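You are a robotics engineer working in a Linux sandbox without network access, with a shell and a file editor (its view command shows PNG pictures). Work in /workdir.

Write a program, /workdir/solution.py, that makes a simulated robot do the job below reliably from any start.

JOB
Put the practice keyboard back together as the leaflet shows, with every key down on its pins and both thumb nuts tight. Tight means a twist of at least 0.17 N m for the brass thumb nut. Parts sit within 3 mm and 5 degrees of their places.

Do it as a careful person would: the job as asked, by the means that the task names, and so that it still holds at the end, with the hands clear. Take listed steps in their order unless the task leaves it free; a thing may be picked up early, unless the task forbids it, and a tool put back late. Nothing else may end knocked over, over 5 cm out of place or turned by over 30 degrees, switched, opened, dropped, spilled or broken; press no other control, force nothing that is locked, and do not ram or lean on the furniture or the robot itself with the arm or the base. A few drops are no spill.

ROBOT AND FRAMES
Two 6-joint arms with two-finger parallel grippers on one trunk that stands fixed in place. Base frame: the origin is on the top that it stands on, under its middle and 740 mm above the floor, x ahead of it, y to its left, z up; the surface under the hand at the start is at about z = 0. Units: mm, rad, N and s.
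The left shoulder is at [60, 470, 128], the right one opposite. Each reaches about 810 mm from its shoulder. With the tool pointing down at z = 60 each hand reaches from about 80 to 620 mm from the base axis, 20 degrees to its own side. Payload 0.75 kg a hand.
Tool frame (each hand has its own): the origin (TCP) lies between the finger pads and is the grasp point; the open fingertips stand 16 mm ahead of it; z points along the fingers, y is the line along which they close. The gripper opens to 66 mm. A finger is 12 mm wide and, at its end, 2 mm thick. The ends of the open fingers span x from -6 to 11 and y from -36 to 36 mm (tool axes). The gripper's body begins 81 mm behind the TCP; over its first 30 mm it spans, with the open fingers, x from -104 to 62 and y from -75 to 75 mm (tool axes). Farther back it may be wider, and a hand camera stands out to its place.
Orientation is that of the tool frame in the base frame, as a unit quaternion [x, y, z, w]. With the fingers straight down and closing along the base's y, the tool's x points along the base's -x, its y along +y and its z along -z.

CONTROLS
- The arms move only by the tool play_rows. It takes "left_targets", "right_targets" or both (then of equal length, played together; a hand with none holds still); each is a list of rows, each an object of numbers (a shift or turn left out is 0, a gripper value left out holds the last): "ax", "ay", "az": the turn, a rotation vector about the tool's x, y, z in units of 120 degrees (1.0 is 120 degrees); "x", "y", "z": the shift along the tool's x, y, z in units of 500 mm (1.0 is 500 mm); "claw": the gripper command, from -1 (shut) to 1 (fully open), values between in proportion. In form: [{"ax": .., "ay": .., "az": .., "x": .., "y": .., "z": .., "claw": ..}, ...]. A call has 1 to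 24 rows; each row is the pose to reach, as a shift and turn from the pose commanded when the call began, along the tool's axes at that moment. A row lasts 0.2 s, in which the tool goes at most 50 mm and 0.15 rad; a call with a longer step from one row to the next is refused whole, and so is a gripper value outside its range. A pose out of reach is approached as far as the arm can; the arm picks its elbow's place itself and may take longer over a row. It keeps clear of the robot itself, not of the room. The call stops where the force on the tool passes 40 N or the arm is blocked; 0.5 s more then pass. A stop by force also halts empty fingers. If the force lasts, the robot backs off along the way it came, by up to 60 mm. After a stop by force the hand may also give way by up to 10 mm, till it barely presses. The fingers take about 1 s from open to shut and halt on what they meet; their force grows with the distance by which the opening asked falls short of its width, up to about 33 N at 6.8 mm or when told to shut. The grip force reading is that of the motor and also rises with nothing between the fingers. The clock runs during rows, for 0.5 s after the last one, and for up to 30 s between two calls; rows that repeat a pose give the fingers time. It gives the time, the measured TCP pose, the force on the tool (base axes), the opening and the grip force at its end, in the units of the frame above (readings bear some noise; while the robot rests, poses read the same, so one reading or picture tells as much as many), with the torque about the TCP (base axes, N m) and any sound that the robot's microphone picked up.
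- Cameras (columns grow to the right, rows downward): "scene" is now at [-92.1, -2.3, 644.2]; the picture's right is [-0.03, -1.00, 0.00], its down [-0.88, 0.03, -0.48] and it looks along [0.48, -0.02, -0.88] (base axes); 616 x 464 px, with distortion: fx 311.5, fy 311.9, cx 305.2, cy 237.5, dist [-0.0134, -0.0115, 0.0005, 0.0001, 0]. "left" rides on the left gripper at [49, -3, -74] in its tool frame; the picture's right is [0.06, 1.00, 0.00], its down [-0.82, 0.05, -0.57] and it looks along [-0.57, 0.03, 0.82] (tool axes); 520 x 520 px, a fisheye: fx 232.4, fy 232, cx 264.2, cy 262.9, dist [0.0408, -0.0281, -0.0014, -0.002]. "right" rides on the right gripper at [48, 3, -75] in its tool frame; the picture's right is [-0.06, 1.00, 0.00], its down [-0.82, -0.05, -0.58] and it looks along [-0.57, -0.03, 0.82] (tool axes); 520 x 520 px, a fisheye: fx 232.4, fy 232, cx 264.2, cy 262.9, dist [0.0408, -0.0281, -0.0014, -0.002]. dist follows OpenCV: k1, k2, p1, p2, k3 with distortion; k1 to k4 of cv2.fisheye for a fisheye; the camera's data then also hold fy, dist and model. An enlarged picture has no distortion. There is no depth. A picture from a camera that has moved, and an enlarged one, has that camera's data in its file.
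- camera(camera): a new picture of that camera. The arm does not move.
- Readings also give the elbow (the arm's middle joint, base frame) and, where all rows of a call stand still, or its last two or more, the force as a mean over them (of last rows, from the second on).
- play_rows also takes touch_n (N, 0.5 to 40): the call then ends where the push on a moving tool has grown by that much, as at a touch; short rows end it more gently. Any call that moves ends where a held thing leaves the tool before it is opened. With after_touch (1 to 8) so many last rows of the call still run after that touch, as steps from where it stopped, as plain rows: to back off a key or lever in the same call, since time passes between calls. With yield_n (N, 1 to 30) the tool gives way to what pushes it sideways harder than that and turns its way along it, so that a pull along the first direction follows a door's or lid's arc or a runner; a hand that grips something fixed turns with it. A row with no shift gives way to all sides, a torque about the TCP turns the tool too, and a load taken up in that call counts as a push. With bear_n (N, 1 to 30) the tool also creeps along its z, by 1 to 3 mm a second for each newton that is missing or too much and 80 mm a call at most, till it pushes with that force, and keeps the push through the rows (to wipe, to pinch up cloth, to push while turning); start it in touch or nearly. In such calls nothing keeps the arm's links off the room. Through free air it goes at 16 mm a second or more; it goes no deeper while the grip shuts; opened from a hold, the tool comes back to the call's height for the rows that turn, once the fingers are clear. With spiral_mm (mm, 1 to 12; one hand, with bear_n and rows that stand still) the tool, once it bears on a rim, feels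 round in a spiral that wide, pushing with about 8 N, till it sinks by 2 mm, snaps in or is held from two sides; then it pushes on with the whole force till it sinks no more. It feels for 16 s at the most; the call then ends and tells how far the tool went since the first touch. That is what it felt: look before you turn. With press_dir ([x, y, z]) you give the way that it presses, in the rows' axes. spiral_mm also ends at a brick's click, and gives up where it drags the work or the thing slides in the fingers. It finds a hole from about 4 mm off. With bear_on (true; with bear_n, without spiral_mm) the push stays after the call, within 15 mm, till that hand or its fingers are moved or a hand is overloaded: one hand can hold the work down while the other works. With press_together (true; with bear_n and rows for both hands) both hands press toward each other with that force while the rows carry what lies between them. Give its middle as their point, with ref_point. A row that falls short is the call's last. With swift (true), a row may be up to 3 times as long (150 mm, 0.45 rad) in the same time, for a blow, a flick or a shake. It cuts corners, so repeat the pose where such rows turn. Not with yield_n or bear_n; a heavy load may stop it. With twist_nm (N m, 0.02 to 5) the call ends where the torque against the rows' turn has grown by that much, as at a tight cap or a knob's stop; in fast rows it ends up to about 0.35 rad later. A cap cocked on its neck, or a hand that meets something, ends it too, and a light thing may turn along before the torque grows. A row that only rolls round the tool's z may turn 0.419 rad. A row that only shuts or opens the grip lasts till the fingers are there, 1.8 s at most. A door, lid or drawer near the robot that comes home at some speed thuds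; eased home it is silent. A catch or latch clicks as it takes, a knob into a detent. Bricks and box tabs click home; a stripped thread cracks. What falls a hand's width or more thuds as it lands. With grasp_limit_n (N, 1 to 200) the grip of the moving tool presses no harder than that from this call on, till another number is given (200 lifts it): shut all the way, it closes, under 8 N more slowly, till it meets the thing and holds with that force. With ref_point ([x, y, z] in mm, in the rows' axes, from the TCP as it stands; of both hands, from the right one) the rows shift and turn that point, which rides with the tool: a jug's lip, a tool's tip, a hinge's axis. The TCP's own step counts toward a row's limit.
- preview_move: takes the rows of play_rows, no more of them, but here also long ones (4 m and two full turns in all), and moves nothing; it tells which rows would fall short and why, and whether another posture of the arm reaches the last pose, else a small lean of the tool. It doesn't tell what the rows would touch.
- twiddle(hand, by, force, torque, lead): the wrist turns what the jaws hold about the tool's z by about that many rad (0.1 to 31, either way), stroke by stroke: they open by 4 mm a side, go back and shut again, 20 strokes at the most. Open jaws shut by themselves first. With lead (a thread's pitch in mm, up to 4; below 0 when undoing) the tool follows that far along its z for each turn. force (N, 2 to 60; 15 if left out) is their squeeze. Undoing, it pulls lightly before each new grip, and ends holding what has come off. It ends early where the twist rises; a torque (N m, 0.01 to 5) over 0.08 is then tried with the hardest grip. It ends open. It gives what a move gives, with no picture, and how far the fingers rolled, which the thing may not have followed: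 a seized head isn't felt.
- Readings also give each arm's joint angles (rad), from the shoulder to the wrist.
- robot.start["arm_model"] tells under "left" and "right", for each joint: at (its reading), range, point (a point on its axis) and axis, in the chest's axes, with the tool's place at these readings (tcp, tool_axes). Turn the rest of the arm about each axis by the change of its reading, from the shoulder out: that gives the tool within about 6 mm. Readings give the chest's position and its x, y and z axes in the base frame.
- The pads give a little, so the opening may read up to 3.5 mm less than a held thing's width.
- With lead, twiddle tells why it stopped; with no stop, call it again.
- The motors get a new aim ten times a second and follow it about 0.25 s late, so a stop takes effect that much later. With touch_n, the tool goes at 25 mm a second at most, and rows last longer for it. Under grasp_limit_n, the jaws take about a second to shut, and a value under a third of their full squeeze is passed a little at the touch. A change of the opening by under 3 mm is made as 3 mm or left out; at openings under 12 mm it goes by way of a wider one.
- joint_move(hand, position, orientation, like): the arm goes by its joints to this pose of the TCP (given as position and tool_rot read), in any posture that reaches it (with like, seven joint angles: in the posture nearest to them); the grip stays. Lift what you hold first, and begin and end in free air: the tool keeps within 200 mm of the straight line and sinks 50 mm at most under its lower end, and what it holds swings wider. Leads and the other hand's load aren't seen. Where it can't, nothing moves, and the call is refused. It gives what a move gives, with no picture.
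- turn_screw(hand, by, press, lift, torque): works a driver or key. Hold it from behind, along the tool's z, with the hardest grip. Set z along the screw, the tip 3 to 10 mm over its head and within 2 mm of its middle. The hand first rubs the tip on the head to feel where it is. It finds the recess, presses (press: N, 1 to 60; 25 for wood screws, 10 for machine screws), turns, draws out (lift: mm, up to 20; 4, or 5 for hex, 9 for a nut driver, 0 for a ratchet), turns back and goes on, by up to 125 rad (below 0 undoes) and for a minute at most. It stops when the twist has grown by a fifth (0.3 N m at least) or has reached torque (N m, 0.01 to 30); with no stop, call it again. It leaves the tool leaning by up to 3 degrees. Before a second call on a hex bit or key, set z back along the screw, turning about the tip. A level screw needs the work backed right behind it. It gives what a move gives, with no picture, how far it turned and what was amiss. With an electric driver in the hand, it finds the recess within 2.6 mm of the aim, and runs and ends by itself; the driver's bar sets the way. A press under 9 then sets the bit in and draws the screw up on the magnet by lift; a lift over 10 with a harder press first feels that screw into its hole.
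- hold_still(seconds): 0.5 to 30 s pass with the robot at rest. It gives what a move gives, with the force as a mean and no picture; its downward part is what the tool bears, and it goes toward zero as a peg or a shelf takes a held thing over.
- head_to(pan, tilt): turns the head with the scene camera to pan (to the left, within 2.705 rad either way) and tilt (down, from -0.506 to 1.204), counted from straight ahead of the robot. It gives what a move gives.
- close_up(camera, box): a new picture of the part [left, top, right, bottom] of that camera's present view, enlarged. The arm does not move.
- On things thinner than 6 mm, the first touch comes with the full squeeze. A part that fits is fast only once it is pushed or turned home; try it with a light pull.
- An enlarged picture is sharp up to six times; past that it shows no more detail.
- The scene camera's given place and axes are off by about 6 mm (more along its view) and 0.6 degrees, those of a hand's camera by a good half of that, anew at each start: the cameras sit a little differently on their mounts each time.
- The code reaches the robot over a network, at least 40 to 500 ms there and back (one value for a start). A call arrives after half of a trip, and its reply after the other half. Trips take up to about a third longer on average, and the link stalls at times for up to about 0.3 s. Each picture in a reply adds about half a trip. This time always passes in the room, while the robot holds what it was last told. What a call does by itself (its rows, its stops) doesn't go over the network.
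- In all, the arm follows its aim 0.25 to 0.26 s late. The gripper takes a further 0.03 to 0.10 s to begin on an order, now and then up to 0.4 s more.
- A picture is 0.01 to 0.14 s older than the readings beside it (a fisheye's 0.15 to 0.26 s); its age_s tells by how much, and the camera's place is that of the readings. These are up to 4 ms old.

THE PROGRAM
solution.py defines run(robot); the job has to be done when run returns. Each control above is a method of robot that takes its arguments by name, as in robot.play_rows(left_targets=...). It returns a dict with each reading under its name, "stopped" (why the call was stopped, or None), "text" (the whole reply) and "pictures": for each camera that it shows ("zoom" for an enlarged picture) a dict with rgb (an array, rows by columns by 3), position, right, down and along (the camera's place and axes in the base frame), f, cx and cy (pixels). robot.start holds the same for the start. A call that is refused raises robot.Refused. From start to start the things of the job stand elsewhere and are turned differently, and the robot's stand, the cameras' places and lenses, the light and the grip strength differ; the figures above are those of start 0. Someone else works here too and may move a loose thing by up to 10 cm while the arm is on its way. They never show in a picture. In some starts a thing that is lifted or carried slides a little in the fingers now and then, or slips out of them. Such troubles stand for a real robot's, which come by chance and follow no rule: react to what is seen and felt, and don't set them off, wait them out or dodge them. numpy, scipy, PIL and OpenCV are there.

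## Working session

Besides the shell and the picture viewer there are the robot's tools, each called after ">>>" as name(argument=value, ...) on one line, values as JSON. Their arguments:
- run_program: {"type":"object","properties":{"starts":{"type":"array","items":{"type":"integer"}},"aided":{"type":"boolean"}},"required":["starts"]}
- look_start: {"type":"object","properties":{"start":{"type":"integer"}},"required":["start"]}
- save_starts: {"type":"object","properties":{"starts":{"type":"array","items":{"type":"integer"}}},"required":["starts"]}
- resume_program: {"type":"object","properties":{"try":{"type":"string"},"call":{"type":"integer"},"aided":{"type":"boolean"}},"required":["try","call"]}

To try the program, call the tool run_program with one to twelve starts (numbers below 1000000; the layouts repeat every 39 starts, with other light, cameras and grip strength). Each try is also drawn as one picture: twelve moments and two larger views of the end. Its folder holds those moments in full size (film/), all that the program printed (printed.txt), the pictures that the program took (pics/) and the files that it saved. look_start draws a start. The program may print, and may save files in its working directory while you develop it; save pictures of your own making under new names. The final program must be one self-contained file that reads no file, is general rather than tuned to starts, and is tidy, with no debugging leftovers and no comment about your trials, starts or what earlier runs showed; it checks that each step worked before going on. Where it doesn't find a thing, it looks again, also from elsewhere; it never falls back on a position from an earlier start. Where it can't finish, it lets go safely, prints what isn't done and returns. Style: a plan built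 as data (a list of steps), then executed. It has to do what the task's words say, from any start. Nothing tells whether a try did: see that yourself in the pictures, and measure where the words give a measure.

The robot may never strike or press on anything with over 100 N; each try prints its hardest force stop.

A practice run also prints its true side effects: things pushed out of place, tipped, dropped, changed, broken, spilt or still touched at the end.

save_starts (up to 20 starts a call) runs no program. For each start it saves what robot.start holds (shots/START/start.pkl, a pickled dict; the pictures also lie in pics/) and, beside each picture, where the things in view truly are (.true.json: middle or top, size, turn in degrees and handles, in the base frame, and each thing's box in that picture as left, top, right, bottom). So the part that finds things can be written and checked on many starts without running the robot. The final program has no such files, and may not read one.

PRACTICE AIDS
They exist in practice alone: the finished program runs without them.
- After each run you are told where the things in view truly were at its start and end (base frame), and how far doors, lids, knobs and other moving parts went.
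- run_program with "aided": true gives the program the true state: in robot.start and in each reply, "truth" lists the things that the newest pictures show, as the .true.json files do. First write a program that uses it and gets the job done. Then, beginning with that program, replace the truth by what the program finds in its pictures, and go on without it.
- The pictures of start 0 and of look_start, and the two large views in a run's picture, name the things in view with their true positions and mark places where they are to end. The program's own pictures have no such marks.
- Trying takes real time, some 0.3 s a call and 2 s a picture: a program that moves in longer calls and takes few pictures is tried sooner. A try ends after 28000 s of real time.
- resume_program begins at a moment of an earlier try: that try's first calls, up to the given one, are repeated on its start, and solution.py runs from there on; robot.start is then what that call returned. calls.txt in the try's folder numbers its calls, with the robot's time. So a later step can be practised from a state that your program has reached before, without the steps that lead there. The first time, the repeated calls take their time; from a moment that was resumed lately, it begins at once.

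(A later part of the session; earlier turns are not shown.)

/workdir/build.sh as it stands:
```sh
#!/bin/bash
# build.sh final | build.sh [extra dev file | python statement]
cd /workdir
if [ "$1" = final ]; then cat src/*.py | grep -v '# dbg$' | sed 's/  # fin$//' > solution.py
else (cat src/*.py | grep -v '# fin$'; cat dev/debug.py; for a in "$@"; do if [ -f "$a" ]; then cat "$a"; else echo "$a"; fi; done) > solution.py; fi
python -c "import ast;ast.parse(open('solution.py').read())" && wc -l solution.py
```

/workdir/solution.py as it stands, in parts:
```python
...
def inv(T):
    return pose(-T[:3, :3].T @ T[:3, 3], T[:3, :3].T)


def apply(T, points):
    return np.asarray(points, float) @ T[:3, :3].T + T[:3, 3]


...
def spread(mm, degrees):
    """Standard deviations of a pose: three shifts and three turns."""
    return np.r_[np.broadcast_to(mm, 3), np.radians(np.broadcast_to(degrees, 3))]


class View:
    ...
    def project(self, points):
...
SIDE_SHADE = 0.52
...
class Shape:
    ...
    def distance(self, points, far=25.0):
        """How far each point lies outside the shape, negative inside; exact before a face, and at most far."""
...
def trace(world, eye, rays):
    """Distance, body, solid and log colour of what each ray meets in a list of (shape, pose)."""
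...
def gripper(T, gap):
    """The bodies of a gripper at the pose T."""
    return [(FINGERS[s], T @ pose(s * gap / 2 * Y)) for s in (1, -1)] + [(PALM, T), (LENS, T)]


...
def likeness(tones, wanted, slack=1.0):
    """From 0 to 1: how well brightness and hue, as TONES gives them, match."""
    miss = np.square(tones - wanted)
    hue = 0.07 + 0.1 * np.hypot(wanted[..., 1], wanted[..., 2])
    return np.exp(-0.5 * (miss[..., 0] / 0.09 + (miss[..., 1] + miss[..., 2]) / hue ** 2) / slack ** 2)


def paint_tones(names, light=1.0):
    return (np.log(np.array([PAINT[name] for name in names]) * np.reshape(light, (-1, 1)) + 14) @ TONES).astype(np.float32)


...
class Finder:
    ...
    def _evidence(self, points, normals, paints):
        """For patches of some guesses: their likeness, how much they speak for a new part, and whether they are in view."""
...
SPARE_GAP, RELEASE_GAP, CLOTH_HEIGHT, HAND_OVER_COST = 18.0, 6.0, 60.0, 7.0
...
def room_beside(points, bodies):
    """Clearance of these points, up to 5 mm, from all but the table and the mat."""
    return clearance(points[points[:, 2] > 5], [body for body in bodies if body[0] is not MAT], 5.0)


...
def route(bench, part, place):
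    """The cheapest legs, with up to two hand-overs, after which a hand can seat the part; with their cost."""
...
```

View /workdir/start0/pics/000_scene.png

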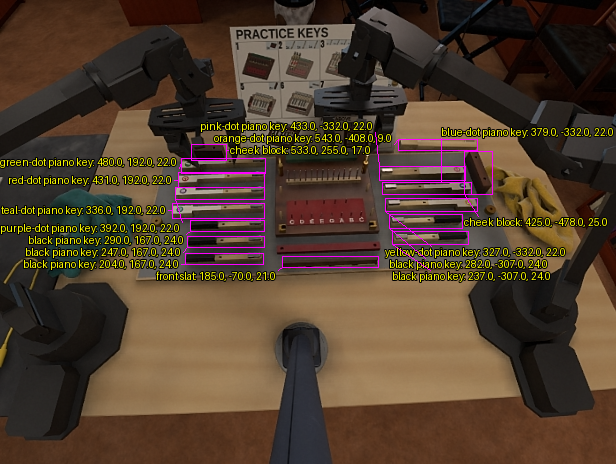

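```bash
cd /workdir; md5sum solution.py solution_final_037.py; grep -n "^def fetch" -A48 solution.py; grep -n "^def route" -A50 solution.py; ls pics | head -80 | tr '\n' ' '
```

```text
4171ca79b7866bf49f8a68088c82d2b6  solution.py
4171ca79b7866bf49f8a68088c82d2b6  solution_final_037.py
1928:def fetch(bench, place):
1929-    """Gets a part for this place into a hand that can seat it; one that can't be brought there as it lies is laid down anew."""
1930-    for _ in range(14):
1931-        held = [part for part in bench.parts if part.holder]
1932-        if not held:
1933-            look_for(bench, place.kind)
1934-        loose = [part for part in bench.parts if part.kind is place.kind and part.at is not None and not part.place]
1935-        cost, legs, part = min(((*route(bench, part, place), part) for part in held or loose), key=first, default=(np.inf, [], None))
1936-        if cost == np.inf and not held:
1937-            loose.sort(key=lambda part: apart(part.T, bench.frame @ place.pose)[0])
1938-            legs, part = next((([leg], part) for part in loose if (leg := lifting(bench, part))), ([], None))
1939-        if held and cost == np.inf:
1940-            set_down(bench, part, place)
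1941-        elif part is None:
1942-            for part in loose:
1943-                if part.doubted:
1944-                    make_room(bench, part)
1945-                part.lose()
1946-            raise Trouble(f'no {place.kind.name} was found that the fingers can get at')
1947-        elif not held:
1948-            bench.park(legs[0].arm.other)
1949-            take(bench, part, legs[0])
1950-        elif len(legs) > 1:
1951-            bench.travel(part.holder, legs[1].meeting @ inv(part.at))
1952-            take(bench, part, legs[1])
1953-        else:
1954-            return part
1955-    raise Trouble(f'the {place.kind.name} was not got hold of')
1956-
1957-
1958-def withdraw(bench):
1959-    """Draws the hands back from whatever they are close to: upward with a part, else with the fingers a little open."""
1960-    for arm in bench.arms:
1961-        part = bench.held_by(arm)
1962-        if part:
1963-            arm.grip(0)
1964-        holds = part and not slipped(bench, part)
1965-        start, others = arm.pose(), bench.world(part) + bench.grippers(arm.other)
1966-        if clearance(apply(start, bench.skin(arm)), others) < 20:
1967-            if not holds and arm.squeeze > 3:
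1968-                arm.grip(arm.gap + RELEASE_GAP + 2)
1969-            ways = [shifted(start, distance * (Z if holds else -start[:3, 2])) for distance in (45, 30, 15)]
1970-            arm.glide(next((T for T in ways if arm.room(T) > 0.03), start))
1971-
1972-
1973-def recover(bench, afresh):
1974-    """Frees the hands after trouble and looks at everything again; afresh sets down what is held."""
1975-    withdraw(bench)
1976-    if bench.frame is None:
1632:def route(bench, part, place):
1633-    """The cheapest legs, with up to two hand-overs, after which a hand can seat the part; with their cost."""
1634-    grasps, drops = grasps_of(part.kind), {}
1635-
1636-    def cheapest(options):
1637-        return sorted((option for option in options if option[0] < np.inf), key=first)
1638-
1639-    def handed(one, two):
1640-        meeting = None if one.arm is two.arm else meeting_pose(bench, part, one.arm, one.grasp, two.grasp)
1641-        return None if meeting is None else two._replace(meeting=meeting)
1642-
1643-    if part.holder:
1644-        starts = [(0.0, Leg(part.holder, holding(part)))]
1645-    else:
1646-        starts = cheapest(pick(bench, arm, part, grasp) for arm, grasp in product(bench.arms, grasps))
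1647-    best = np.inf, []
1648-    for cost, leg in starts:
1649-        if cost < best[0]:
1650-            best = min(best, (cost + seating(bench, leg.arm, part, leg.grasp, place, drops)[0], [leg]), key=first)
1651-    if best[0] < HAND_OVER_COST + 4 or part.kind.round:
1652-        return best
1653-    ends = cheapest((grasp.cost + seating(bench, arm, part, grasp, place, drops)[0], Leg(arm, grasp))
1654-                    for arm, grasp in product(bench.arms, grasps))
1655-    for cost, start, end in cheapest((a + b + HAND_OVER_COST, start, end) for (a, start), (b, end) in product(starts, ends)):
1656-        if cost >= best[0]:
1657-            return best
1658-        if leg := handed(start, end):
1659-            return cost, [start, leg]
1660-    for grasp, arm in product(grasps, bench.arms):
1661-        between = Leg(arm, grasp)
1662-        out = next(((cost, start, leg) for cost, start in starts[:40] if (leg := handed(start, between))), None)
1663-        back = out and next(((cost, leg) for cost, end in ends[:40] if (leg := handed(between, end))), None)
1664-        if back:
1665-            return min(best, (out[0] + grasp.cost + back[0] + 2 * HAND_OVER_COST, [*out[1:], back[1]]), key=first)
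1666-    return best
1667-
1668-
1669-# ------------------------------------------------------------------- skills
1670-
1671-IN_HAND, BAR_IN_HAND = spread(1.5, 1.5), spread((2, 0.7, 1.5), (2.5, 2.5, 0.6))
1672-WIDE_SLIDE = 12.0
1673-# Views of the frame for calibrating an arm: bearing from the frame's middle, counted from the shoulder's; the tool's
1674-# tilt and its roll joint in degrees; its distance in mm.
1675-CALIBRATION_VIEWS = ((0, 40, 20, 230), (35, 35, -50, 190), (-35, 30, -120, 170), (0, 20, -60, 140), (-30, 45, 60, 170),
1676-                     (20, 30, 130, 150), (0, 60, 0, 330), (45, 50, 70, 260), (-20, 40, -140, 130), (10, 35, 150, 200))
1677-LOOKOUTS = [np.array([x, y, 0.0]) for x in (400, 170) for y in (280, -280, 0)]
1678-
1679-
1680-def survey(bench):
1681-    """Finds the frame, the mat and the parts, and corrects the head camera's pose by the first two."""
1682-    view = bench.overview()
a.png b.png cal_12left.png cal_35left.png cal_35right.png end037.png endn037.png f0.png f17.png f2.png f26.png f28.png f8.png tmp.png tmp2.png 
```

```bash
cd /workdir; awk 'length > 130 {print FILENAME": "FNR": "length}' src/*.py; echo; awk 'length > 130 {print FNR": "$0}' solution.py; echo; awk '{ if (length>120) n++ } END {print n" lines over 120"}' solution.py; grep -n "#" solution.py | grep -v "^[0-9]*:# ---" | cut -c1-190
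```

```text
src/d_fit.py: 160: 137
src/f_find.py: 95: 133
src/f_find.py: 150: 131
src/f_find.py: 162: 132
src/f_find.py: 202: 132
src/g_arm.py: 40: 133
src/g_arm.py: 78: 159
src/g_arm.py: 154: 187
src/h_bench.py: 73: 131
src/h_bench.py: 127: 169
src/i_route.py: 146: 152
src/i_route.py: 159: 133
src/j_skills.py: 77: 188
src/j_skills.py: 251: 131
src/j_skills.py: 274: 133
src/j_skills.py: 275: 166
src/j_skills.py: 279: 148
src/jl_nut.py: 52: 144
src/jl_nut.py: 106: 158

698:             told, offered = (J.T @ (J * (share * sharp / noise ** 2 / 6)[:, None]) + np.diag(spread(2, 4) ** -2) for share in (found, 1))
906:         depth, body, _, colour = map(np.concatenate, zip(*(trace(self.world + self.view.grippers, self.eye, part) for part in rays)))
961:         odd = np.max([likeness(self.tones, tone, 1.9) for light in (1, SIDE_SHADE) for tone in paint_tones(kind.paints, light)], 0)
973:                 _, news, shown = self._evidence(spots[spot[part], None] + offsets[which[part]], facing[which[part]], paints[chosen])
1012:         cv2.fillConvexPoly(outline, cv2.convexHull(np.rint(self.view.project(apply(T, kind.skin)) / self.cell).astype(np.int32)), 1)
1077:         return np.array([0, np.hypot(*(points[3] - points[1])[:2]) / 24000, np.hypot(*(points[3] - points[2])[:2]) / 30000, 0, 0, 0])
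1300:         return self.fixtures + [part.body for part in self.parts if part.at is not None and not part.place and part is not without]
1602:                 best = min(best, (cost + 0.3 * drops[tag] if drops[tag] < place.entry + (1 if part.holder is arm else -2) else np.inf, seat), key=first)
1615:         if min(shape.distance(apply(inv(B) @ T, skin)).min() for shape, B in gripper(held.tool, held.width + SPARE_GAP)) < 14 - ease:
1913:     ends = [side * next(s for s in (16, 12, 8, 4, 0) if room_beside(points + side * s * across, firm) > slack) for side in (1, -1)]
1935:         cost, legs, part = min(((*route(bench, part, place), part) for part in held or loose), key=first, default=(np.inf, [], None))

52 lines over 120
353:# The frame's origin lies on the table under the middle of the balance pin row; its x runs from the
354:# key fronts to the key tails and its y toward the low notes.  A key's origin is the lower end of its
355:# balance hole, any other part's the middle of its underside; x runs along each part.
456:# Where a part belongs in the frame; the points of its underside that meet its pins, dowels, slots or studs, and how
457:# high above its place they do so; how far off it may then be, in mm, and how hard it may be pushed, in N.  A nut's
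458:# place is where its thread begins.
482:# In the tool frame.  A finger's origin lies on the tool's axis when the fingers are shut.
576:        # Where dark wood stands before something as dark, shadows decide which side is the brighter.
580:        # What lies beyond the table may have any colour.
819:# A way in which a part may lie: how it is turned about its length, whether on top of other parts, and how likely that is.
1041:# For each joint: how far it trails its command and how much that scatters, in rad, and its stiffness in N mm per rad.
1045:# How far in mm and degrees a rough move may end from its goal before its command is doubted, and before it has failed.
1308:    # ---- pictures
1408:    # ---- moving about
1459:# How far in degrees the tool leans about its y in a grasp; and how far it can over the table, with its camera low and high.
1463:# The tool's pose in the part's frame, the part's width between the fingers, and how little the grasp is liked.
1465:# An arm takes the part with a grasp: from the other hand, which then holds it at the meeting pose, or from where it
1466:# lies, with the tool tilted sideways by some degrees if something stands close beside it.
1673:# Views of the frame for calibrating an arm: bearing from the frame's middle, counted from the shoulder's; the tool's
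1674:# tilt and its roll joint in degrees; its distance in mm.
1993:# Sideways offsets in mm at which a part that stands on its pins is tried, from the middle outward.
1995:# How far off in mm a part may seem to be while it is on its guides, and when it sits.
2192:# Half a stroke in rad and the thread's pitch in mm; the twist in N m that a nut gets, and the least that will do
2193:# where the fingers slide round it under that; the force in N with which the other hand holds the frame down.
```

```bash
cd /workdir; sed -n 1680,1927p solution.py
```

```text
def survey(bench):
    """Finds the frame, the mat and the parts, and corrects the head camera's pose by the first two."""
    view = bench.overview()
    given = view.T
    T, merit = Finder(view, bench.fixtures).find(KEY_FRAME, UPRIGHT, 8)
    if merit < 0.15:
        raise Trouble('the frame was not found')
    frame = pose(T[:3, 3] * [1, 1, 0], turn(Z, heading(T[:3, 0])))
    view.T = frame @ inv(T) @ view.T
    mat, leaflet, pivot = frame @ MAT_AT, (LEAFLET, frame @ LEAFLET_AT), frame[:3, 3]
    result = best_fit([view], [(FRAME, frame)], [(MAT, mat), leaflet], spread(4, 0.5), pivot, 0.55, 4)
    if result.score < 0.35:
        raise Trouble('the frame was not made out clearly')
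    view.T = inv(result.motion) @ view.T
    mat = best_fit([view], [(MAT, mat)], [(FRAME, frame)], spread((5, 5, 0.1), (0.02, 0.02, 1)), pivot, 0.5, 4).motion @ mat
    view.T = inv(fit([view], [(FRAME, frame), (MAT, mat)], [leaflet], spread(3, 0.3), pivot).motion) @ view.T
    bench.frame, bench.scene_error = frame, view.T @ inv(given)
    bench.fixtures += [(MAT, mat), (TRAY, mat), leaflet]
    search(bench, view, bench.parts)


def search(bench, view, parts):
    """Looks for these parts in a view: for those that lie upright, then any way up or, if lost, however they fell."""
    finder = Finder(view, bench.world())
    for thorough, part in product((False, True), parts):
        if part.at is None and (thorough or not (part.kind.round and part.losses)):
            lies = lies_of(part.kind, part.losses > 0) if thorough else UPRIGHT
            T, merit = finder.find(part.kind, lies, 12 if thorough else 7, part.last_seen)
            if merit > (0.2 if thorough else 0.5):
                part.put(T)
                part.doubted = thorough or part.losses > 0
                finder.learn(*part.body)


def look_for(bench, kind=None):
    """Searches for missing parts with the head camera and with the hands'; with these first if a long one is lost again."""
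    missing = bench.missing(kind)
    spots = [part.last_seen for part in missing if part.losses] + LOOKOUTS
    looks = [partial(bench.peer, spot) for spot in spots]
    looks.insert(len(looks) if any(part.losses > 1 and not part.kind.round for part in missing) else 0, bench.overview)
    for look in looks:
        if bench.missing(kind):
            search(bench, look(), missing)


def calibrate(bench, side):
    """Shows an arm's camera the frame from all round, and learns from that where the arm truly is."""
    arm = next(arm for arm in bench.arms if arm.side == side)
    middle = apply(bench.frame, FRAME.middle)
    for swing, tilt, roll, distance in CALIBRATION_VIEWS:
        T = arm.pointing(middle, distance, tilt, np.radians(roll), swing * arm.chain.sign)
        if strain(arm, [T]) == np.inf or clearance(apply(T, gripper_skin(OPEN + 30)) - 20 * Z, bench.world()) < 20:
            continue
        bench.travel(arm, T)
        view = bench.look(arm)
        doubt = spread(*((12, 2.5), (5, 1.2), (3, 0.7))[min(len(arm.sightings), 2)])
        known = [body for body in bench.world() if body[0].owner is not None]
        rough = best_fit([view], known, [], doubt, apply(view.T, 100 * Z), 0.35, 10)
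        view.T = inv(rough.motion) @ view.T
        frame, *rest = bench.world()
        fine = best_fit([view], [frame], rest, spread(1.5, 0.5), middle, 0.5, 2)
        view.T = inv(fine.motion) @ view.T
        if fine.score > 0.42:
            arm.learn(view.T, middle)
    if len(arm.sightings) < 4:
        raise Trouble(f'the {side} arm could not be calibrated')
    bench.park(arm)


def lying_doubt(part):
    return spread((4, 4, 1.5), (1, 1, 12 if part.kind.round else 2))


def approach_gap(bench, part, leg):
    """The widest opening, up to the usual one, with which the fingers pass what lies beside the part."""
    T, bodies = taking_pose(part, leg), bench.world(part)
    gaps = leg.grasp.width + np.array([SPARE_GAP, 13, 9])
    return next((gap for gap in gaps if room_beside(apply(T, gripper_skin(gap)), bodies) > 3), leg.grasp.width + 6)


def reconsider(bench, view, part):
    """Weighs in a close view whether a part doesn't lie otherwise than it seemed: on another face, or end for end."""
    finder = Finder(view, bench.world(part))
    merit = finder.judge(part.kind, part.T, spread(1, 0.7))[1]
    T, rival = finder.find(part.kind, lies_of(part.kind, False), 5, part.middle) if merit < SURE else (None, 0.0)
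    if rival > max(1.2 * merit, 0.3):
        part.put(min((T @ alike for alike in part.kind.alike), key=lambda same: apart(same, part.T)[1]))


def take(bench, part, leg):
    """Looks closely at a part and grips it; gives up early if it isn't where the leg was planned for."""
    arm, giver, planned, approach = leg.arm, part.holder, part.T, backed(taking_pose(part, leg), 65)
    arm.mishaps.append(approach)
    bench.travel(arm, approach)
    arm.grip(leg.grasp.width + 35)
    view = bench.look(arm)
    if bench.sight([view], part, spread(4, 2) if giver else lying_doubt(part), 4, slide=4) < (0.33 if giver else 0.4):
        if giver:
            raise Trouble(f'the {part.kind.name} is not seen in the other hand')
        return part.lose()
    if not giver:
        if part.doubted and not part.kind.round:
            reconsider(bench, view, part)
        if beyond(planned, part.T, (12, 8)):
            arm.mishaps.pop()
            return
    arm.grip(approach_gap(bench, part, leg))
    for distance in (35, 24):
        arm.glide(backed(taking_pose(part, leg), distance))
    seen = bench.sight([bench.look(arm)], part, spread(1.5, 1)) > 0.35 or giver
    if not seen or beyond(arm.pose(), backed(taking_pose(part, leg), 24), (12, 8)):
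        arm.glide(backed(arm.pose(), 45))
        return
    for distance in (16, 4):
        arm.glide(backed(taking_pose(part, leg), distance))
    arm.glide(taking_pose(part, leg), press=0)
    arm.grip(0)
    if not -4.5 < arm.gap - leg.grasp.width < 2:
        arm.grip(approach_gap(bench, part, leg))
        arm.glide(backed(arm.pose(), 45))
        if not giver:
            part.lose()
        raise Trouble(f'the fingers missed the {part.kind.name}')
    arm.mishaps.pop()
    part.put(arm.pose() @ inv(leg.grasp.tool), arm)
    part.width = leg.grasp.width
    if giver:
        giver.grip(giver.gap + SPARE_GAP)
        giver.glide(backed(giver.pose(), 50))
        bench.park(giver)
    else:
        arm.glide(shifted(arm.pose(), 42 * Z))
    check_hold(bench, part, [bench.look(arm)])


def slipped(bench, part):
    """Whether a held part has left the fingers; it is then looked for in the place that it was over, or anywhere."""
    if part.holder.gap > part.width - 4.5:
        return False
    for place in PLACES:
        seat = bench.frame @ place.pose
        over = np.linalg.norm((apply(seat, place.kind.shape.middle) - part.middle)[:2]) < 6
        if over and place.kind is part.kind and not bench.seated(place):
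            part.put(seat, place=place)
            return True
    part.lose()
    return True


def seen_in_hand(bench, part, views, slide=0, roll=True):
    """Measures how a part lies in the hand, where it may have slid or swung; tells whether it was made out.

    Without roll, it is taken to lie between the pads as flat as it did.
    """
    before, bar, free = part.at, part.kind in BARS, np.r_[1, 1, 1, 1 if roll else 0.02, 1, 1]
    best = bench.sight(views, part, (BAR_IN_HAND if bar else IN_HAND) * free, slide=slide), part.at
    if best[0] > (0.5 if bar else 0.4):
        return True
    for swing, shift in product((0, 12, -12, 25, -25, 45, -45), (0,) if slide else (0, 9, -9)):
        part.at = nudged(before, np.r_[shift * X, np.radians(swing) * Y], PINCH)
        score = bench.sight(views, part, spread((4, 1.5, 4), (2, 6, 2)) * free, 2, slide and WIDE_SLIDE)
        best = max(best, (score - 0.08 - 0.002 * abs(swing) - 0.004 * abs(shift), part.at), key=first)
        if best[0] > 0.47:
            break
    part.at = best[1] if best[0] > 0.3 else before
    return best[0] > 0.3


def check_hold(bench, part, views, **options):
    if slipped(bench, part):
        raise Trouble(f'the {part.kind.name} slipped out of the hand')
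    if not seen_in_hand(bench, part, views, **options):
        raise Trouble(f'the {part.kind.name} is not made out in the hand')


def set_down(bench, part, place=None):
    """Lays a held part on the freest spot of the mat and lets go of it.

    A nut is laid where it can be taken from its top next, an upright one by the arm beside its place; which way up it
    came to rest is left for the head camera to see.
    """
    arm, kind, bodies = part.holder, part.kind, bench.world(part)
    grasp, rest = inv(part.at), rest_for(kind, inv(part.at))
    grasp = grasp @ pose(PINCH, turn(Y, -overlean(rest @ grasp[:3, :3]))) @ pose(-PINCH)
    taker = bench.arm_beside(place.pose[:3, 3]) if place and rest[2, 2] > 0.5 else arm
    skin = np.vstack([gripper_skin(part.width + SPARE_GAP), apply(part.at, kind.skin)])
    others, options = [(shape, shifted(T, 25 * Z)) for shape, T in bodies if shape is not MAT], []

    def crowding(T):
        return stooping(bench, T) - clearance(apply(T, skin) + 25 * Z, others)

    for x, y, yaw in product(range(-180, 60, 30), range(-30 if kind.round else 150, 390, 20), range(0, 360, 45)):
        R = turn(Z, yaw) @ rest
        spot = apply(bench.frame, (x, y * arm.chain.sign, MAT_TOP - (kind.skin @ R[2]).min()))
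        laid = pose(spot - R @ kind.shape.middle * [1, 1, 0], R)
        tool = laid @ grasp
        if (cost := strain(arm, [tool, shifted(tool, 60 * Z)])) < np.inf:
            if kind.round:
                lean = turn(Z, heading(R[:, 2])) @ turn(Y, FULL_LEANS[1] * np.hypot(*R[:2, 2]))
                again = pose(apply(laid, NUT_HEAD), lean @ DOWN) @ pose(-PINCH)
                cost += min(strain(taker, [again, backed(again, 65)]), 30) + crowding(again)
            options.append((cost + crowding(tool), tool, laid))
    if not options:
        raise Trouble(f"the {kind.name} can't be set down")
    _, tool, laid = min(options, key=first)
    bench.travel(arm, shifted(tool, 60 * Z))
    for height in (45, 32, 22, 14, 7, 1):
        arm.glide(shifted(tool, height * Z), press=0)
        if arm.pose()[2, 3] > tool[2, 3] + height + 8:
            break
    arm.grip(part.width + SPARE_GAP)
    part.put(laid)
    part.doubted = True
    arm.glide(shifted(arm.pose(), 45 * Z))
    if kind.round:
        part.lose()


def make_room(bench, part):
    """Slides a hemmed-in part to and fro under shut fingertips, so that it pushes the loose parts beside it away."""
    points, options = apply(part.T, part.kind.shape.skin(2)), []
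    for arm, grasp in product(bench.arms, grasps_of(part.kind)):
        T = part.T @ grasp.tool
        tip = apply(T, TIP)
        if T[2, 2] < -0.8:
            T = shifted(T, (points[np.linalg.norm((points - tip)[:, :2], axis=1) < 7, 2].max(initial=0) - tip[2]) * Z)
            if room_beside(apply(T, gripper_skin(0)), bench.world(part)) > 1:
                options.append((grasp.cost + strain(arm, [T, shifted(T, 45 * Z)]), arm, T))
    cost, arm, T = min(options, key=first, default=(np.inf, None, None))
    if cost == np.inf:
        return
    across, firm = unit(T[:3, 1] * [1, 1, 0]), bench.keyboard() + bench.fixtures
    slack = min(room_beside(points, firm), 2) - 0.5
    ends = [side * next(s for s in (16, 12, 8, 4, 0) if room_beside(points + side * s * across, firm) > slack) for side in (1, -1)]
    bench.park(arm.other)
    bench.travel(arm, shifted(T, 45 * Z))
    before = part.middle
    bench.sight([bench.look(arm)], part, lying_doubt(part))
    T = shifted(T, part.middle - before)
    arm.grip(0)
    for height in (20, 6):
        arm.glide(shifted(T, height * Z))
    for aside in (0, *ends, np.mean(ends)):
        arm.glide(shifted(T, aside * across), press=4)
    arm.glide(shifted(arm.pose(), 45 * Z))
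    arm.grip(OPEN)
```

```bash
cd /workdir; sed -n 1973,2163p solution.py
```

```text
def recover(bench, afresh):
    """Frees the hands after trouble and looks at everything again; afresh sets down what is held."""
    withdraw(bench)
    if bench.frame is None:
        bench.gazes.append(bench.gazes.pop(0))
        return
    view = bench.overview()
    bench.find_frame(view)
    for part in bench.parts:
        if part.at is not None and not part.place and not part.holder:
            if bench.sight([view], part, spread((2, 2, 1), (1, 1, 1.5))) < 0.3:
                part.lose()
    search(bench, view, bench.missing())
    for part in bench.parts:
        if part.holder and (afresh or not seen_in_hand(bench, part, [bench.look(part.holder)])):
            set_down(bench, part)


# ------------------------------------------------------------------ seating

# Sideways offsets in mm at which a part that stands on its pins is tried, from the middle outward.
FEELING = [0.45 * np.sqrt(k) * turn(Z, 137.5 * k)[0] for k in range(12)]
# How far off in mm a part may seem to be while it is on its guides, and when it sits.
ASIDE, SEATED = 4.0, 3.0


def misses(T, seat, place):
    """How far the points where a part at T meets its guides are from where they are on this seat."""
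    guides = apply(inv(seat) @ place.pose, place.guides)
    return apply(T, guides) - apply(seat, guides)


class Seating:
    """The way of a held part down to its seat; heights count from there."""

    def __init__(self, bench, part, place):
        self.bench, self.part, self.place, self.arm = bench, part, place, part.holder
        cost, self.seat = seating(bench, self.arm, part, holding(part), place, {})
        if cost == np.inf:
            raise Trouble(f"the {part.kind.name} can't be seated as it is held")

    def tool(self, height, aside=0):
        return shifted(self.bench.frame @ self.seat, height * Z + aside) @ inv(self.part.at)

    def misses(self):
        return misses(inv(self.bench.frame) @ self.part.T, self.seat, self.place)

    @property
    def height(self):
        return self.misses()[:, 2].max()

    @property
    def aside(self):
        return np.linalg.norm(self.misses()[:, :2], axis=1).max()

    @property
    def slant(self):
        return np.ptp(self.misses()[:, 2])

    def look(self, slide=4.0):
        """Measures the frame and the part anew.  The slat's lower edge shows only while it is above the keys."""
        views = [self.bench.look(self.arm)]
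        self.bench.sight_frame(views[0])
        if len(self.part.kind.alike) > 1:
            views += self.bench.glance()
        check_hold(self.bench, self.part, views, slide=slide if self.part.kind in BARS and len(views) > 1 else 0,
                   roll=self.place is not SLAT_PLACE or self.height > hover_height(self.place) - 1)

    def go(self, height, aside=0, press=None):
        self.arm.glide(self.tool(height, aside), press)

    def rock(self, count, height, press):
        """One more push, a little to one side and, for a round part, with a twist."""
        if count and self.part.kind.round:
            before, self.seat = self.seat, self.seat @ pose(R=turn(Z, 20 * (-1) ** count))
            if min(self.arm.room(self.tool(above)) for above in (0, hover_height(self.place) + 8)) < 0.05:
                self.seat = before
        self.go(height, FEELING[count], press)

    def line_up(self):
        """Comes down in steps till the part is a little over its guides."""
        hover = hover_height(self.place)
        self.bench.travel(self.arm, self.tool(hover + 18))
        self.look(WIDE_SLIDE)
        self.go(hover + 10)
        self.go(hover + 4)
        self.look()
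        for _ in range(3):
            if self.aside > 2.5:
                self.go(hover + 4)
        for height in np.arange(hover - 2, self.place.entry + 7, -6):
            self.check_aim()
            self.go(height)

    def land(self):
        """Aims at the guides from just over them, again if the arm came out beside, and goes down."""
        entry = self.place.entry
        for attempt in range(4):
            if attempt:
                self.go(entry + 11)
                self.go(entry + 7)
            self.go(entry + 4)
            self.go(entry + 2, press=0)
            if self.aside < self.place.play * (1 + 0.25 * attempt) or self.height < entry - 2:
                break
        self.check_aim()
        self.go(entry - 4.5, press=0)

    def feel(self):
        """Feels about with a light push if the part has come to stand on its guides; tells whether it is on them."""
        entry = self.place.entry
        for count in range(3 if self.part.kind in BARS else 7):
            if count:
                self.rock(count - 1, min(self.height, entry) - 1.5, self.place.press)
            if self.height < entry - 2.5 or count == 1:
                self.look()
                if self.height + 0.3 * self.slant < entry - 2.5 and self.aside < ASIDE:
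                    return True
                if self.slant > 4 or self.aside > 2.5:
                    break
        return False

    def enter(self):
        """Gets the part onto its guides; after a miss it is lifted, looked at and tried a little to one side."""
        middle, entry = self.seat, self.place.entry
        for count, offset in enumerate(FEELING[:12:2]):
            self.seat = shifted(middle, offset)
            if count:
                self.go(entry + 12, press=0)
            if count or hover_height(self.place) > entry + 4:
                self.go(entry + 7)
                self.look()
            self.land()
            if self.feel():
                return
        self.give_up("didn't find its guides")

    def sink(self, to):
        """Goes down along the guides, rocking the part where it sticks."""
        stuck = 0
        while self.height > to + (2.5 if stuck > 1 else 1.2):
            before = self.height
            self.rock(stuck, max(before - 9, to), self.place.press * min(stuck, 3) / 2)
            stuck += self.height > before - 1
            if stuck > 7:
                self.give_up('stuck on the way down')
        self.look()
        if self.height > self.place.entry - 1.5 or self.aside > ASIDE:
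            self.give_up('came off its guides')

    def check_aim(self):
        if self.aside > ASIDE:
            self.give_up("doesn't come over its guides")

    def give_up(self, why):
        self.arm.glide(shifted(self.arm.pose(), (hover_height(self.place) + 8 - self.height) * Z), press=0)
        raise Trouble(f'the {self.part.kind.name} {why}')

    def let_go(self):
        self.arm.grip(self.part.width + RELEASE_GAP)
        self.part.put(self.bench.frame @ self.place.pose, place=self.place)
        self.arm.glide(shifted(self.arm.pose(), 22 * Z))
        self.arm.grip(50)


def perches(place):
    """Poses in which a bar lies with one end in its place and the other on the rim of its guide."""
    return [place.pose @ nudged(np.eye(4), np.r_[0, 0, 0, np.cross(end, [0, aside, -place.entry]) / (2 * end @ end)], end)
            for end, aside in product(place.guides, (-6, 6))]


def inspect(bench, part, view):
    """How far in mm a part that was let go is seen from its place; infinite if it isn't made out there."""
    place = part.place
    bench.sight_frame(view, without=part)
    views = [view] + bench.glance(part)

    def seen_from(start, doubt):
        part.at = start
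        return bench.sight(views, part, doubt), part.at

    found = [seen_from(place.pose, spread((0.7, 0.7, 3), (0.7, 1.5, 0.7)))]
    if place is SLAT_PLACE:
        found += [seen_from(T, spread(1.2, 1)) for T in perches(place)]
    if found[0][0] < 0.38:
        found.append(seen_from(place.pose, spread((3, 3, 12), (4, 6, 2))))
    score, part.at = max(found, key=first)
    off = misses(part.at, place.pose, place)
    return max(off[:, 2].max(), np.linalg.norm(off[:, :2], axis=1).max()) if score > 0.38 else np.inf
```

```bash
cd /workdir; cp -r src src_v8; python - <<'EOF'
import glob
edits = [
("            told, offered = (J.T @ (J * (share * sharp / noise ** 2 / 6)[:, None]) + np.diag(spread(2, 4) ** -2) for share in (found, 1))",
 "            told, offered = (J.T @ (J * (share * sharp / noise ** 2 / 6)[:, None]) + np.diag(spread(2, 4) ** -2)\n                             for share in (found, 1))"),
("        depth, body, _, colour = map(np.concatenate, zip(*(trace(self.world + self.view.grippers, self.eye, part) for part in rays)))",
 "        depth, body, _, colour = map(np.concatenate, zip(*(trace(self.world + self.view.grippers, self.eye, part)\n                                                           for part in rays)))"),
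("        odd = np.max([likeness(self.tones, tone, 1.9) for light in (1, SIDE_SHADE) for tone in paint_tones(kind.paints, light)], 0)",
 "        odd = np.max([likeness(self.tones, tone, 1.9)\n                      for light in (1, SIDE_SHADE) for tone in paint_tones(kind.paints, light)], 0)"),
("                _, news, shown = self._evidence(spots[spot[part], None] + offsets[which[part]], facing[which[part]], paints[chosen])",
 "                _, news, shown = self._evidence(spots[spot[part], None] + offsets[which[part]],\n                                                facing[which[part]], paints[chosen])"),
("        cv2.fillConvexPoly(outline, cv2.convexHull(np.rint(self.view.project(apply(T, kind.skin)) / self.cell).astype(np.int32)), 1)",
 "        cells = np.rint(self.view.project(apply(T, kind.skin)) / self.cell).astype(np.int32)\n        cv2.fillConvexPoly(outline, cv2.convexHull(cells), 1)"),
("        return np.array([0, np.hypot(*(points[3] - points[1])[:2]) / 24000, np.hypot(*(points[3] - points[2])[:2]) / 30000, 0, 0, 0])",
 "        shoulder, elbow = (np.hypot(*(points[3] - point)[:2]) for point in points[1:3])\n        return np.array([0, shoulder / 24000, elbow / 30000, 0, 0, 0])"),
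("        return self.fixtures + [part.body for part in self.parts if part.at is not None and not part.place and part is not without]",
 "        return self.fixtures + [part.body for part in self.parts\n                                if part.at is not None and not part.place and part is not without]"),
("                best = min(best, (cost + 0.3 * drops[tag] if drops[tag] < place.entry + (1 if part.holder is arm else -2) else np.inf, seat), key=first)",
 "                guided = drops[tag] < place.entry + (1 if part.holder is arm else -2)\n                best = min(best, (cost + 0.3 * drops[tag] if guided else np.inf, seat), key=first)"),
("        if min(shape.distance(apply(inv(B) @ T, skin)).min() for shape, B in gripper(held.tool, held.width + SPARE_GAP)) < 14 - ease:",
 "        if min(shape.distance(apply(inv(B) @ T, skin)).min()\n               for shape, B in gripper(held.tool, held.width + SPARE_GAP)) < 14 - ease:"),
("    ends = [side * next(s for s in (16, 12, 8, 4, 0) if room_beside(points + side * s * across, firm) > slack) for side in (1, -1)]",
 "    ends = [side * next(s for s in (16, 12, 8, 4, 0) if room_beside(points + side * s * across, firm) > slack)\n            for side in (1, -1)]"),
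("        cost, legs, part = min(((*route(bench, part, place), part) for part in held or loose), key=first, default=(np.inf, [], None))",
 "        cost, legs, part = min(((*route(bench, part, place), part) for part in held or loose),\n                               key=first, default=(np.inf, [], None))"),
]
for old, new in edits:
    n = 0
    for f in glob.glob('src/*.py'):
        s = open(f).read()
        if old in s:
            n += s.count(old); open(f, 'w').write(s.replace(old, new))
    assert n == 1, (n, old)
EOF
./build.sh final; diff solution_final_037.py solution.py; grep -n "cv2.convexHull(cells)" -B12 -A10 solution.py; grep -n "shoulder, elbow = " -B6 -A3 solution.py; grep -n "guided = " -B18 -A4 solution.py
```

```text
2390 solution.py
698c698,699
<             told, offered = (J.T @ (J * (share * sharp / noise ** 2 / 6)[:, None]) + np.diag(spread(2, 4) ** -2) for share in (found, 1))
---
>             told, offered = (J.T @ (J * (share * sharp / noise ** 2 / 6)[:, None]) + np.diag(spread(2, 4) ** -2)
>                              for share in (found, 1))
906c907,908
<         depth, body, _, colour = map(np.concatenate, zip(*(trace(self.world + self.view.grippers, self.eye, part) for part in rays)))
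---
>         depth, body, _, colour = map(np.concatenate, zip(*(trace(self.world + self.view.grippers, self.eye, part)
>                                                            for part in rays)))
961c963,964
<         odd = np.max([likeness(self.tones, tone, 1.9) for light in (1, SIDE_SHADE) for tone in paint_tones(kind.paints, light)], 0)
---
>         odd = np.max([likeness(self.tones, tone, 1.9)
>                       for light in (1, SIDE_SHADE) for tone in paint_tones(kind.paints, light)], 0)
973c976,977
<                 _, news, shown = self._evidence(spots[spot[part], None] + offsets[which[part]], facing[which[part]], paints[chosen])
---
>                 _, news, shown = self._evidence(spots[spot[part], None] + offsets[which[part]],
>                                                 facing[which[part]], paints[chosen])
1012c1016,1017
<         cv2.fillConvexPoly(outline, cv2.convexHull(np.rint(self.view.project(apply(T, kind.skin)) / self.cell).astype(np.int32)), 1)
---
>         cells = np.rint(self.view.project(apply(T, kind.skin)) / self.cell).astype(np.int32)
>         cv2.fillConvexPoly(outline, cv2.convexHull(cells), 1)
1077c1082,1083
<         return np.array([0, np.hypot(*(points[3] - points[1])[:2]) / 24000, np.hypot(*(points[3] - points[2])[:2]) / 30000, 0, 0, 0])
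---
>         shoulder, elbow = (np.hypot(*(points[3] - point)[:2]) for point in points[1:3])
>         return np.array([0, shoulder / 24000, elbow / 30000, 0, 0, 0])
1300c1306,1307
<         return self.fixtures + [part.body for part in self.parts if part.at is not None and not part.place and part is not without]
---
>         return self.fixtures + [part.body for part in self.parts
>                                 if part.at is not None and not part.place and part is not without]
1602c1609,1610
<                 best = min(best, (cost + 0.3 * drops[tag] if drops[tag] < place.entry + (1 if part.holder is arm else -2) else np.inf, seat), key=first)
---
>                 guided = drops[tag] < place.entry + (1 if part.holder is arm else -2)
>                 best = min(best, (cost + 0.3 * drops[tag] if guided else np.inf, seat), key=first)
1615c1623,1624
<         if min(shape.distance(apply(inv(B) @ T, skin)).min() for shape, B in gripper(held.tool, held.width + SPARE_GAP)) < 14 - ease:
---
>         if min(shape.distance(apply(inv(B) @ T, skin)).min()
>                for shape, B in gripper(held.tool, held.width + SPARE_GAP)) < 14 - ease:
1913c1922,1923
<     ends = [side * next(s for s in (16, 12, 8, 4, 0) if room_beside(points + side * s * across, firm) > slack) for side in (1, -1)]
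---
>     ends = [side * next(s for s in (16, 12, 8, 4, 0) if room_beside(points + side * s * across, firm) > slack)
>             for side in (1, -1)]
1935c1945,1946
<         cost, legs, part = min(((*route(bench, part, place), part) for part in held or loose), key=first, default=(np.inf, [], None))
---
>         cost, legs, part = min(((*route(bench, part, place), part) for part in held or loose),
>                                key=first, default=(np.inf, [], None))
1005-        points, normals, paints = kind.patches
1006-        like, news, shown = self._evidence(apply(T, points), normals @ T[:3, :3].T, paints)
1007-        if result.count < 12 or shown.sum() < 0.12 * len(shown) or not self._dot_agrees(kind, T):
1008-            return T, 0.0
1009-        return T, result.score * np.sqrt(like[shown].mean() * self._stands_out(kind, T)) * np.clip(news[shown].mean() / 0.1, 0, 1)
1010-
1011-    def _stands_out(self, kind, T):
1012-        """How much of the picture just around a part shows the table, the mat or known bodies."""
1013-        if not self.mat:
1014-            return 1.0
1015-        outline = np.zeros(self.depth.shape, np.uint8)
1016-        cells = np.rint(self.view.project(apply(T, kind.skin)) / self.cell).astype(np.int32)
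1017:        cv2.fillConvexPoly(outline, cv2.convexHull(cells), 1)
1018-        ring = cv2.dilate(outline, np.ones((13, 13))) > cv2.dilate(outline, np.ones((5, 5)))
1019-        return self.familiar[ring].mean() if ring.any() else 0.0
1020-
1021-    def _dot_agrees(self, kind, T):
1022-        dots = [solid for solid in kind.shape.solids if solid.top in DOTS]
1023-        if not dots or unit(self.eye - T[:3, 3]) @ T[:3, 2] < 0.3:
1024-            return True
1025-        ring = dots[0].corners.mean((0, 1, 2)) + [r * turn(Z, a)[0] for r in (3, 5, 6.5) for a in range(0, 360, 20)]
1026-        hue = unit(self.tones[self._cells(apply(T, ring))[0]].mean(0)[1:] - paint_tones(['ivory'])[0, 1:])
1027-        agreement = unit(paint_tones(DOTS)[:, 1:] - paint_tones(['ivory'])[0, 1:]) @ hue
1076-        self.q, self.gap = self.chain.angles(reply), reply[self.side + '_finger_gap']
1077-        self.reply = reply
1078-
1079-    def _sag(self, q):
1080-        """How far the joints hang below their command."""
1081-        points = self.chain.forward(q)[1]
1082:        shoulder, elbow = (np.hypot(*(points[3] - point)[:2]) for point in points[1:3])
1083-        return np.array([0, shoulder / 24000, elbow / 30000, 0, 0, 0])
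1084-
1085-    def pose(self, q=None, errors=None):
1591-
1592-
1593-def seating(bench, arm, part, grasp, place, drops):
1594-    """The least cost of seating a part held so, and the pose in the frame that it then gets.
1595-
1596-    drops remembers the release heights that were already worked out.
1597-    """
1598-    best = np.inf, None
1599-    if len(part.kind.alike) == 1 and (grasp.tool[0, 3] > -15 or grasp.tool[0, 0] < 0):
1600-        return best
1601-    for seat in (place.pose @ alike for alike in part.kind.alike):
1602-        tool = bench.frame @ seat @ grasp.tool
1603-        if tool[2, 2] < (-0.9 if part.kind.round else -0.75) and abs(tool[2, 1]) < 0.2:
1604-            cost = strain(arm, [tool, shifted(tool, (hover_height(place) + 10) * Z)], 0.6 if part.holder is arm else 1)
1605-            if cost < best[0]:
1606-                tag = tuple(np.rint(4 * tool + 0.123).ravel())
1607-                if tag not in drops:
1608-                    drops[tag] = release_height(bench, part, tool, grasp.width)
1609:                guided = drops[tag] < place.entry + (1 if part.holder is arm else -2)
1610-                best = min(best, (cost + 0.3 * drops[tag] if guided else np.inf, seat), key=first)
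1611-    return best
1612-
1613-
```

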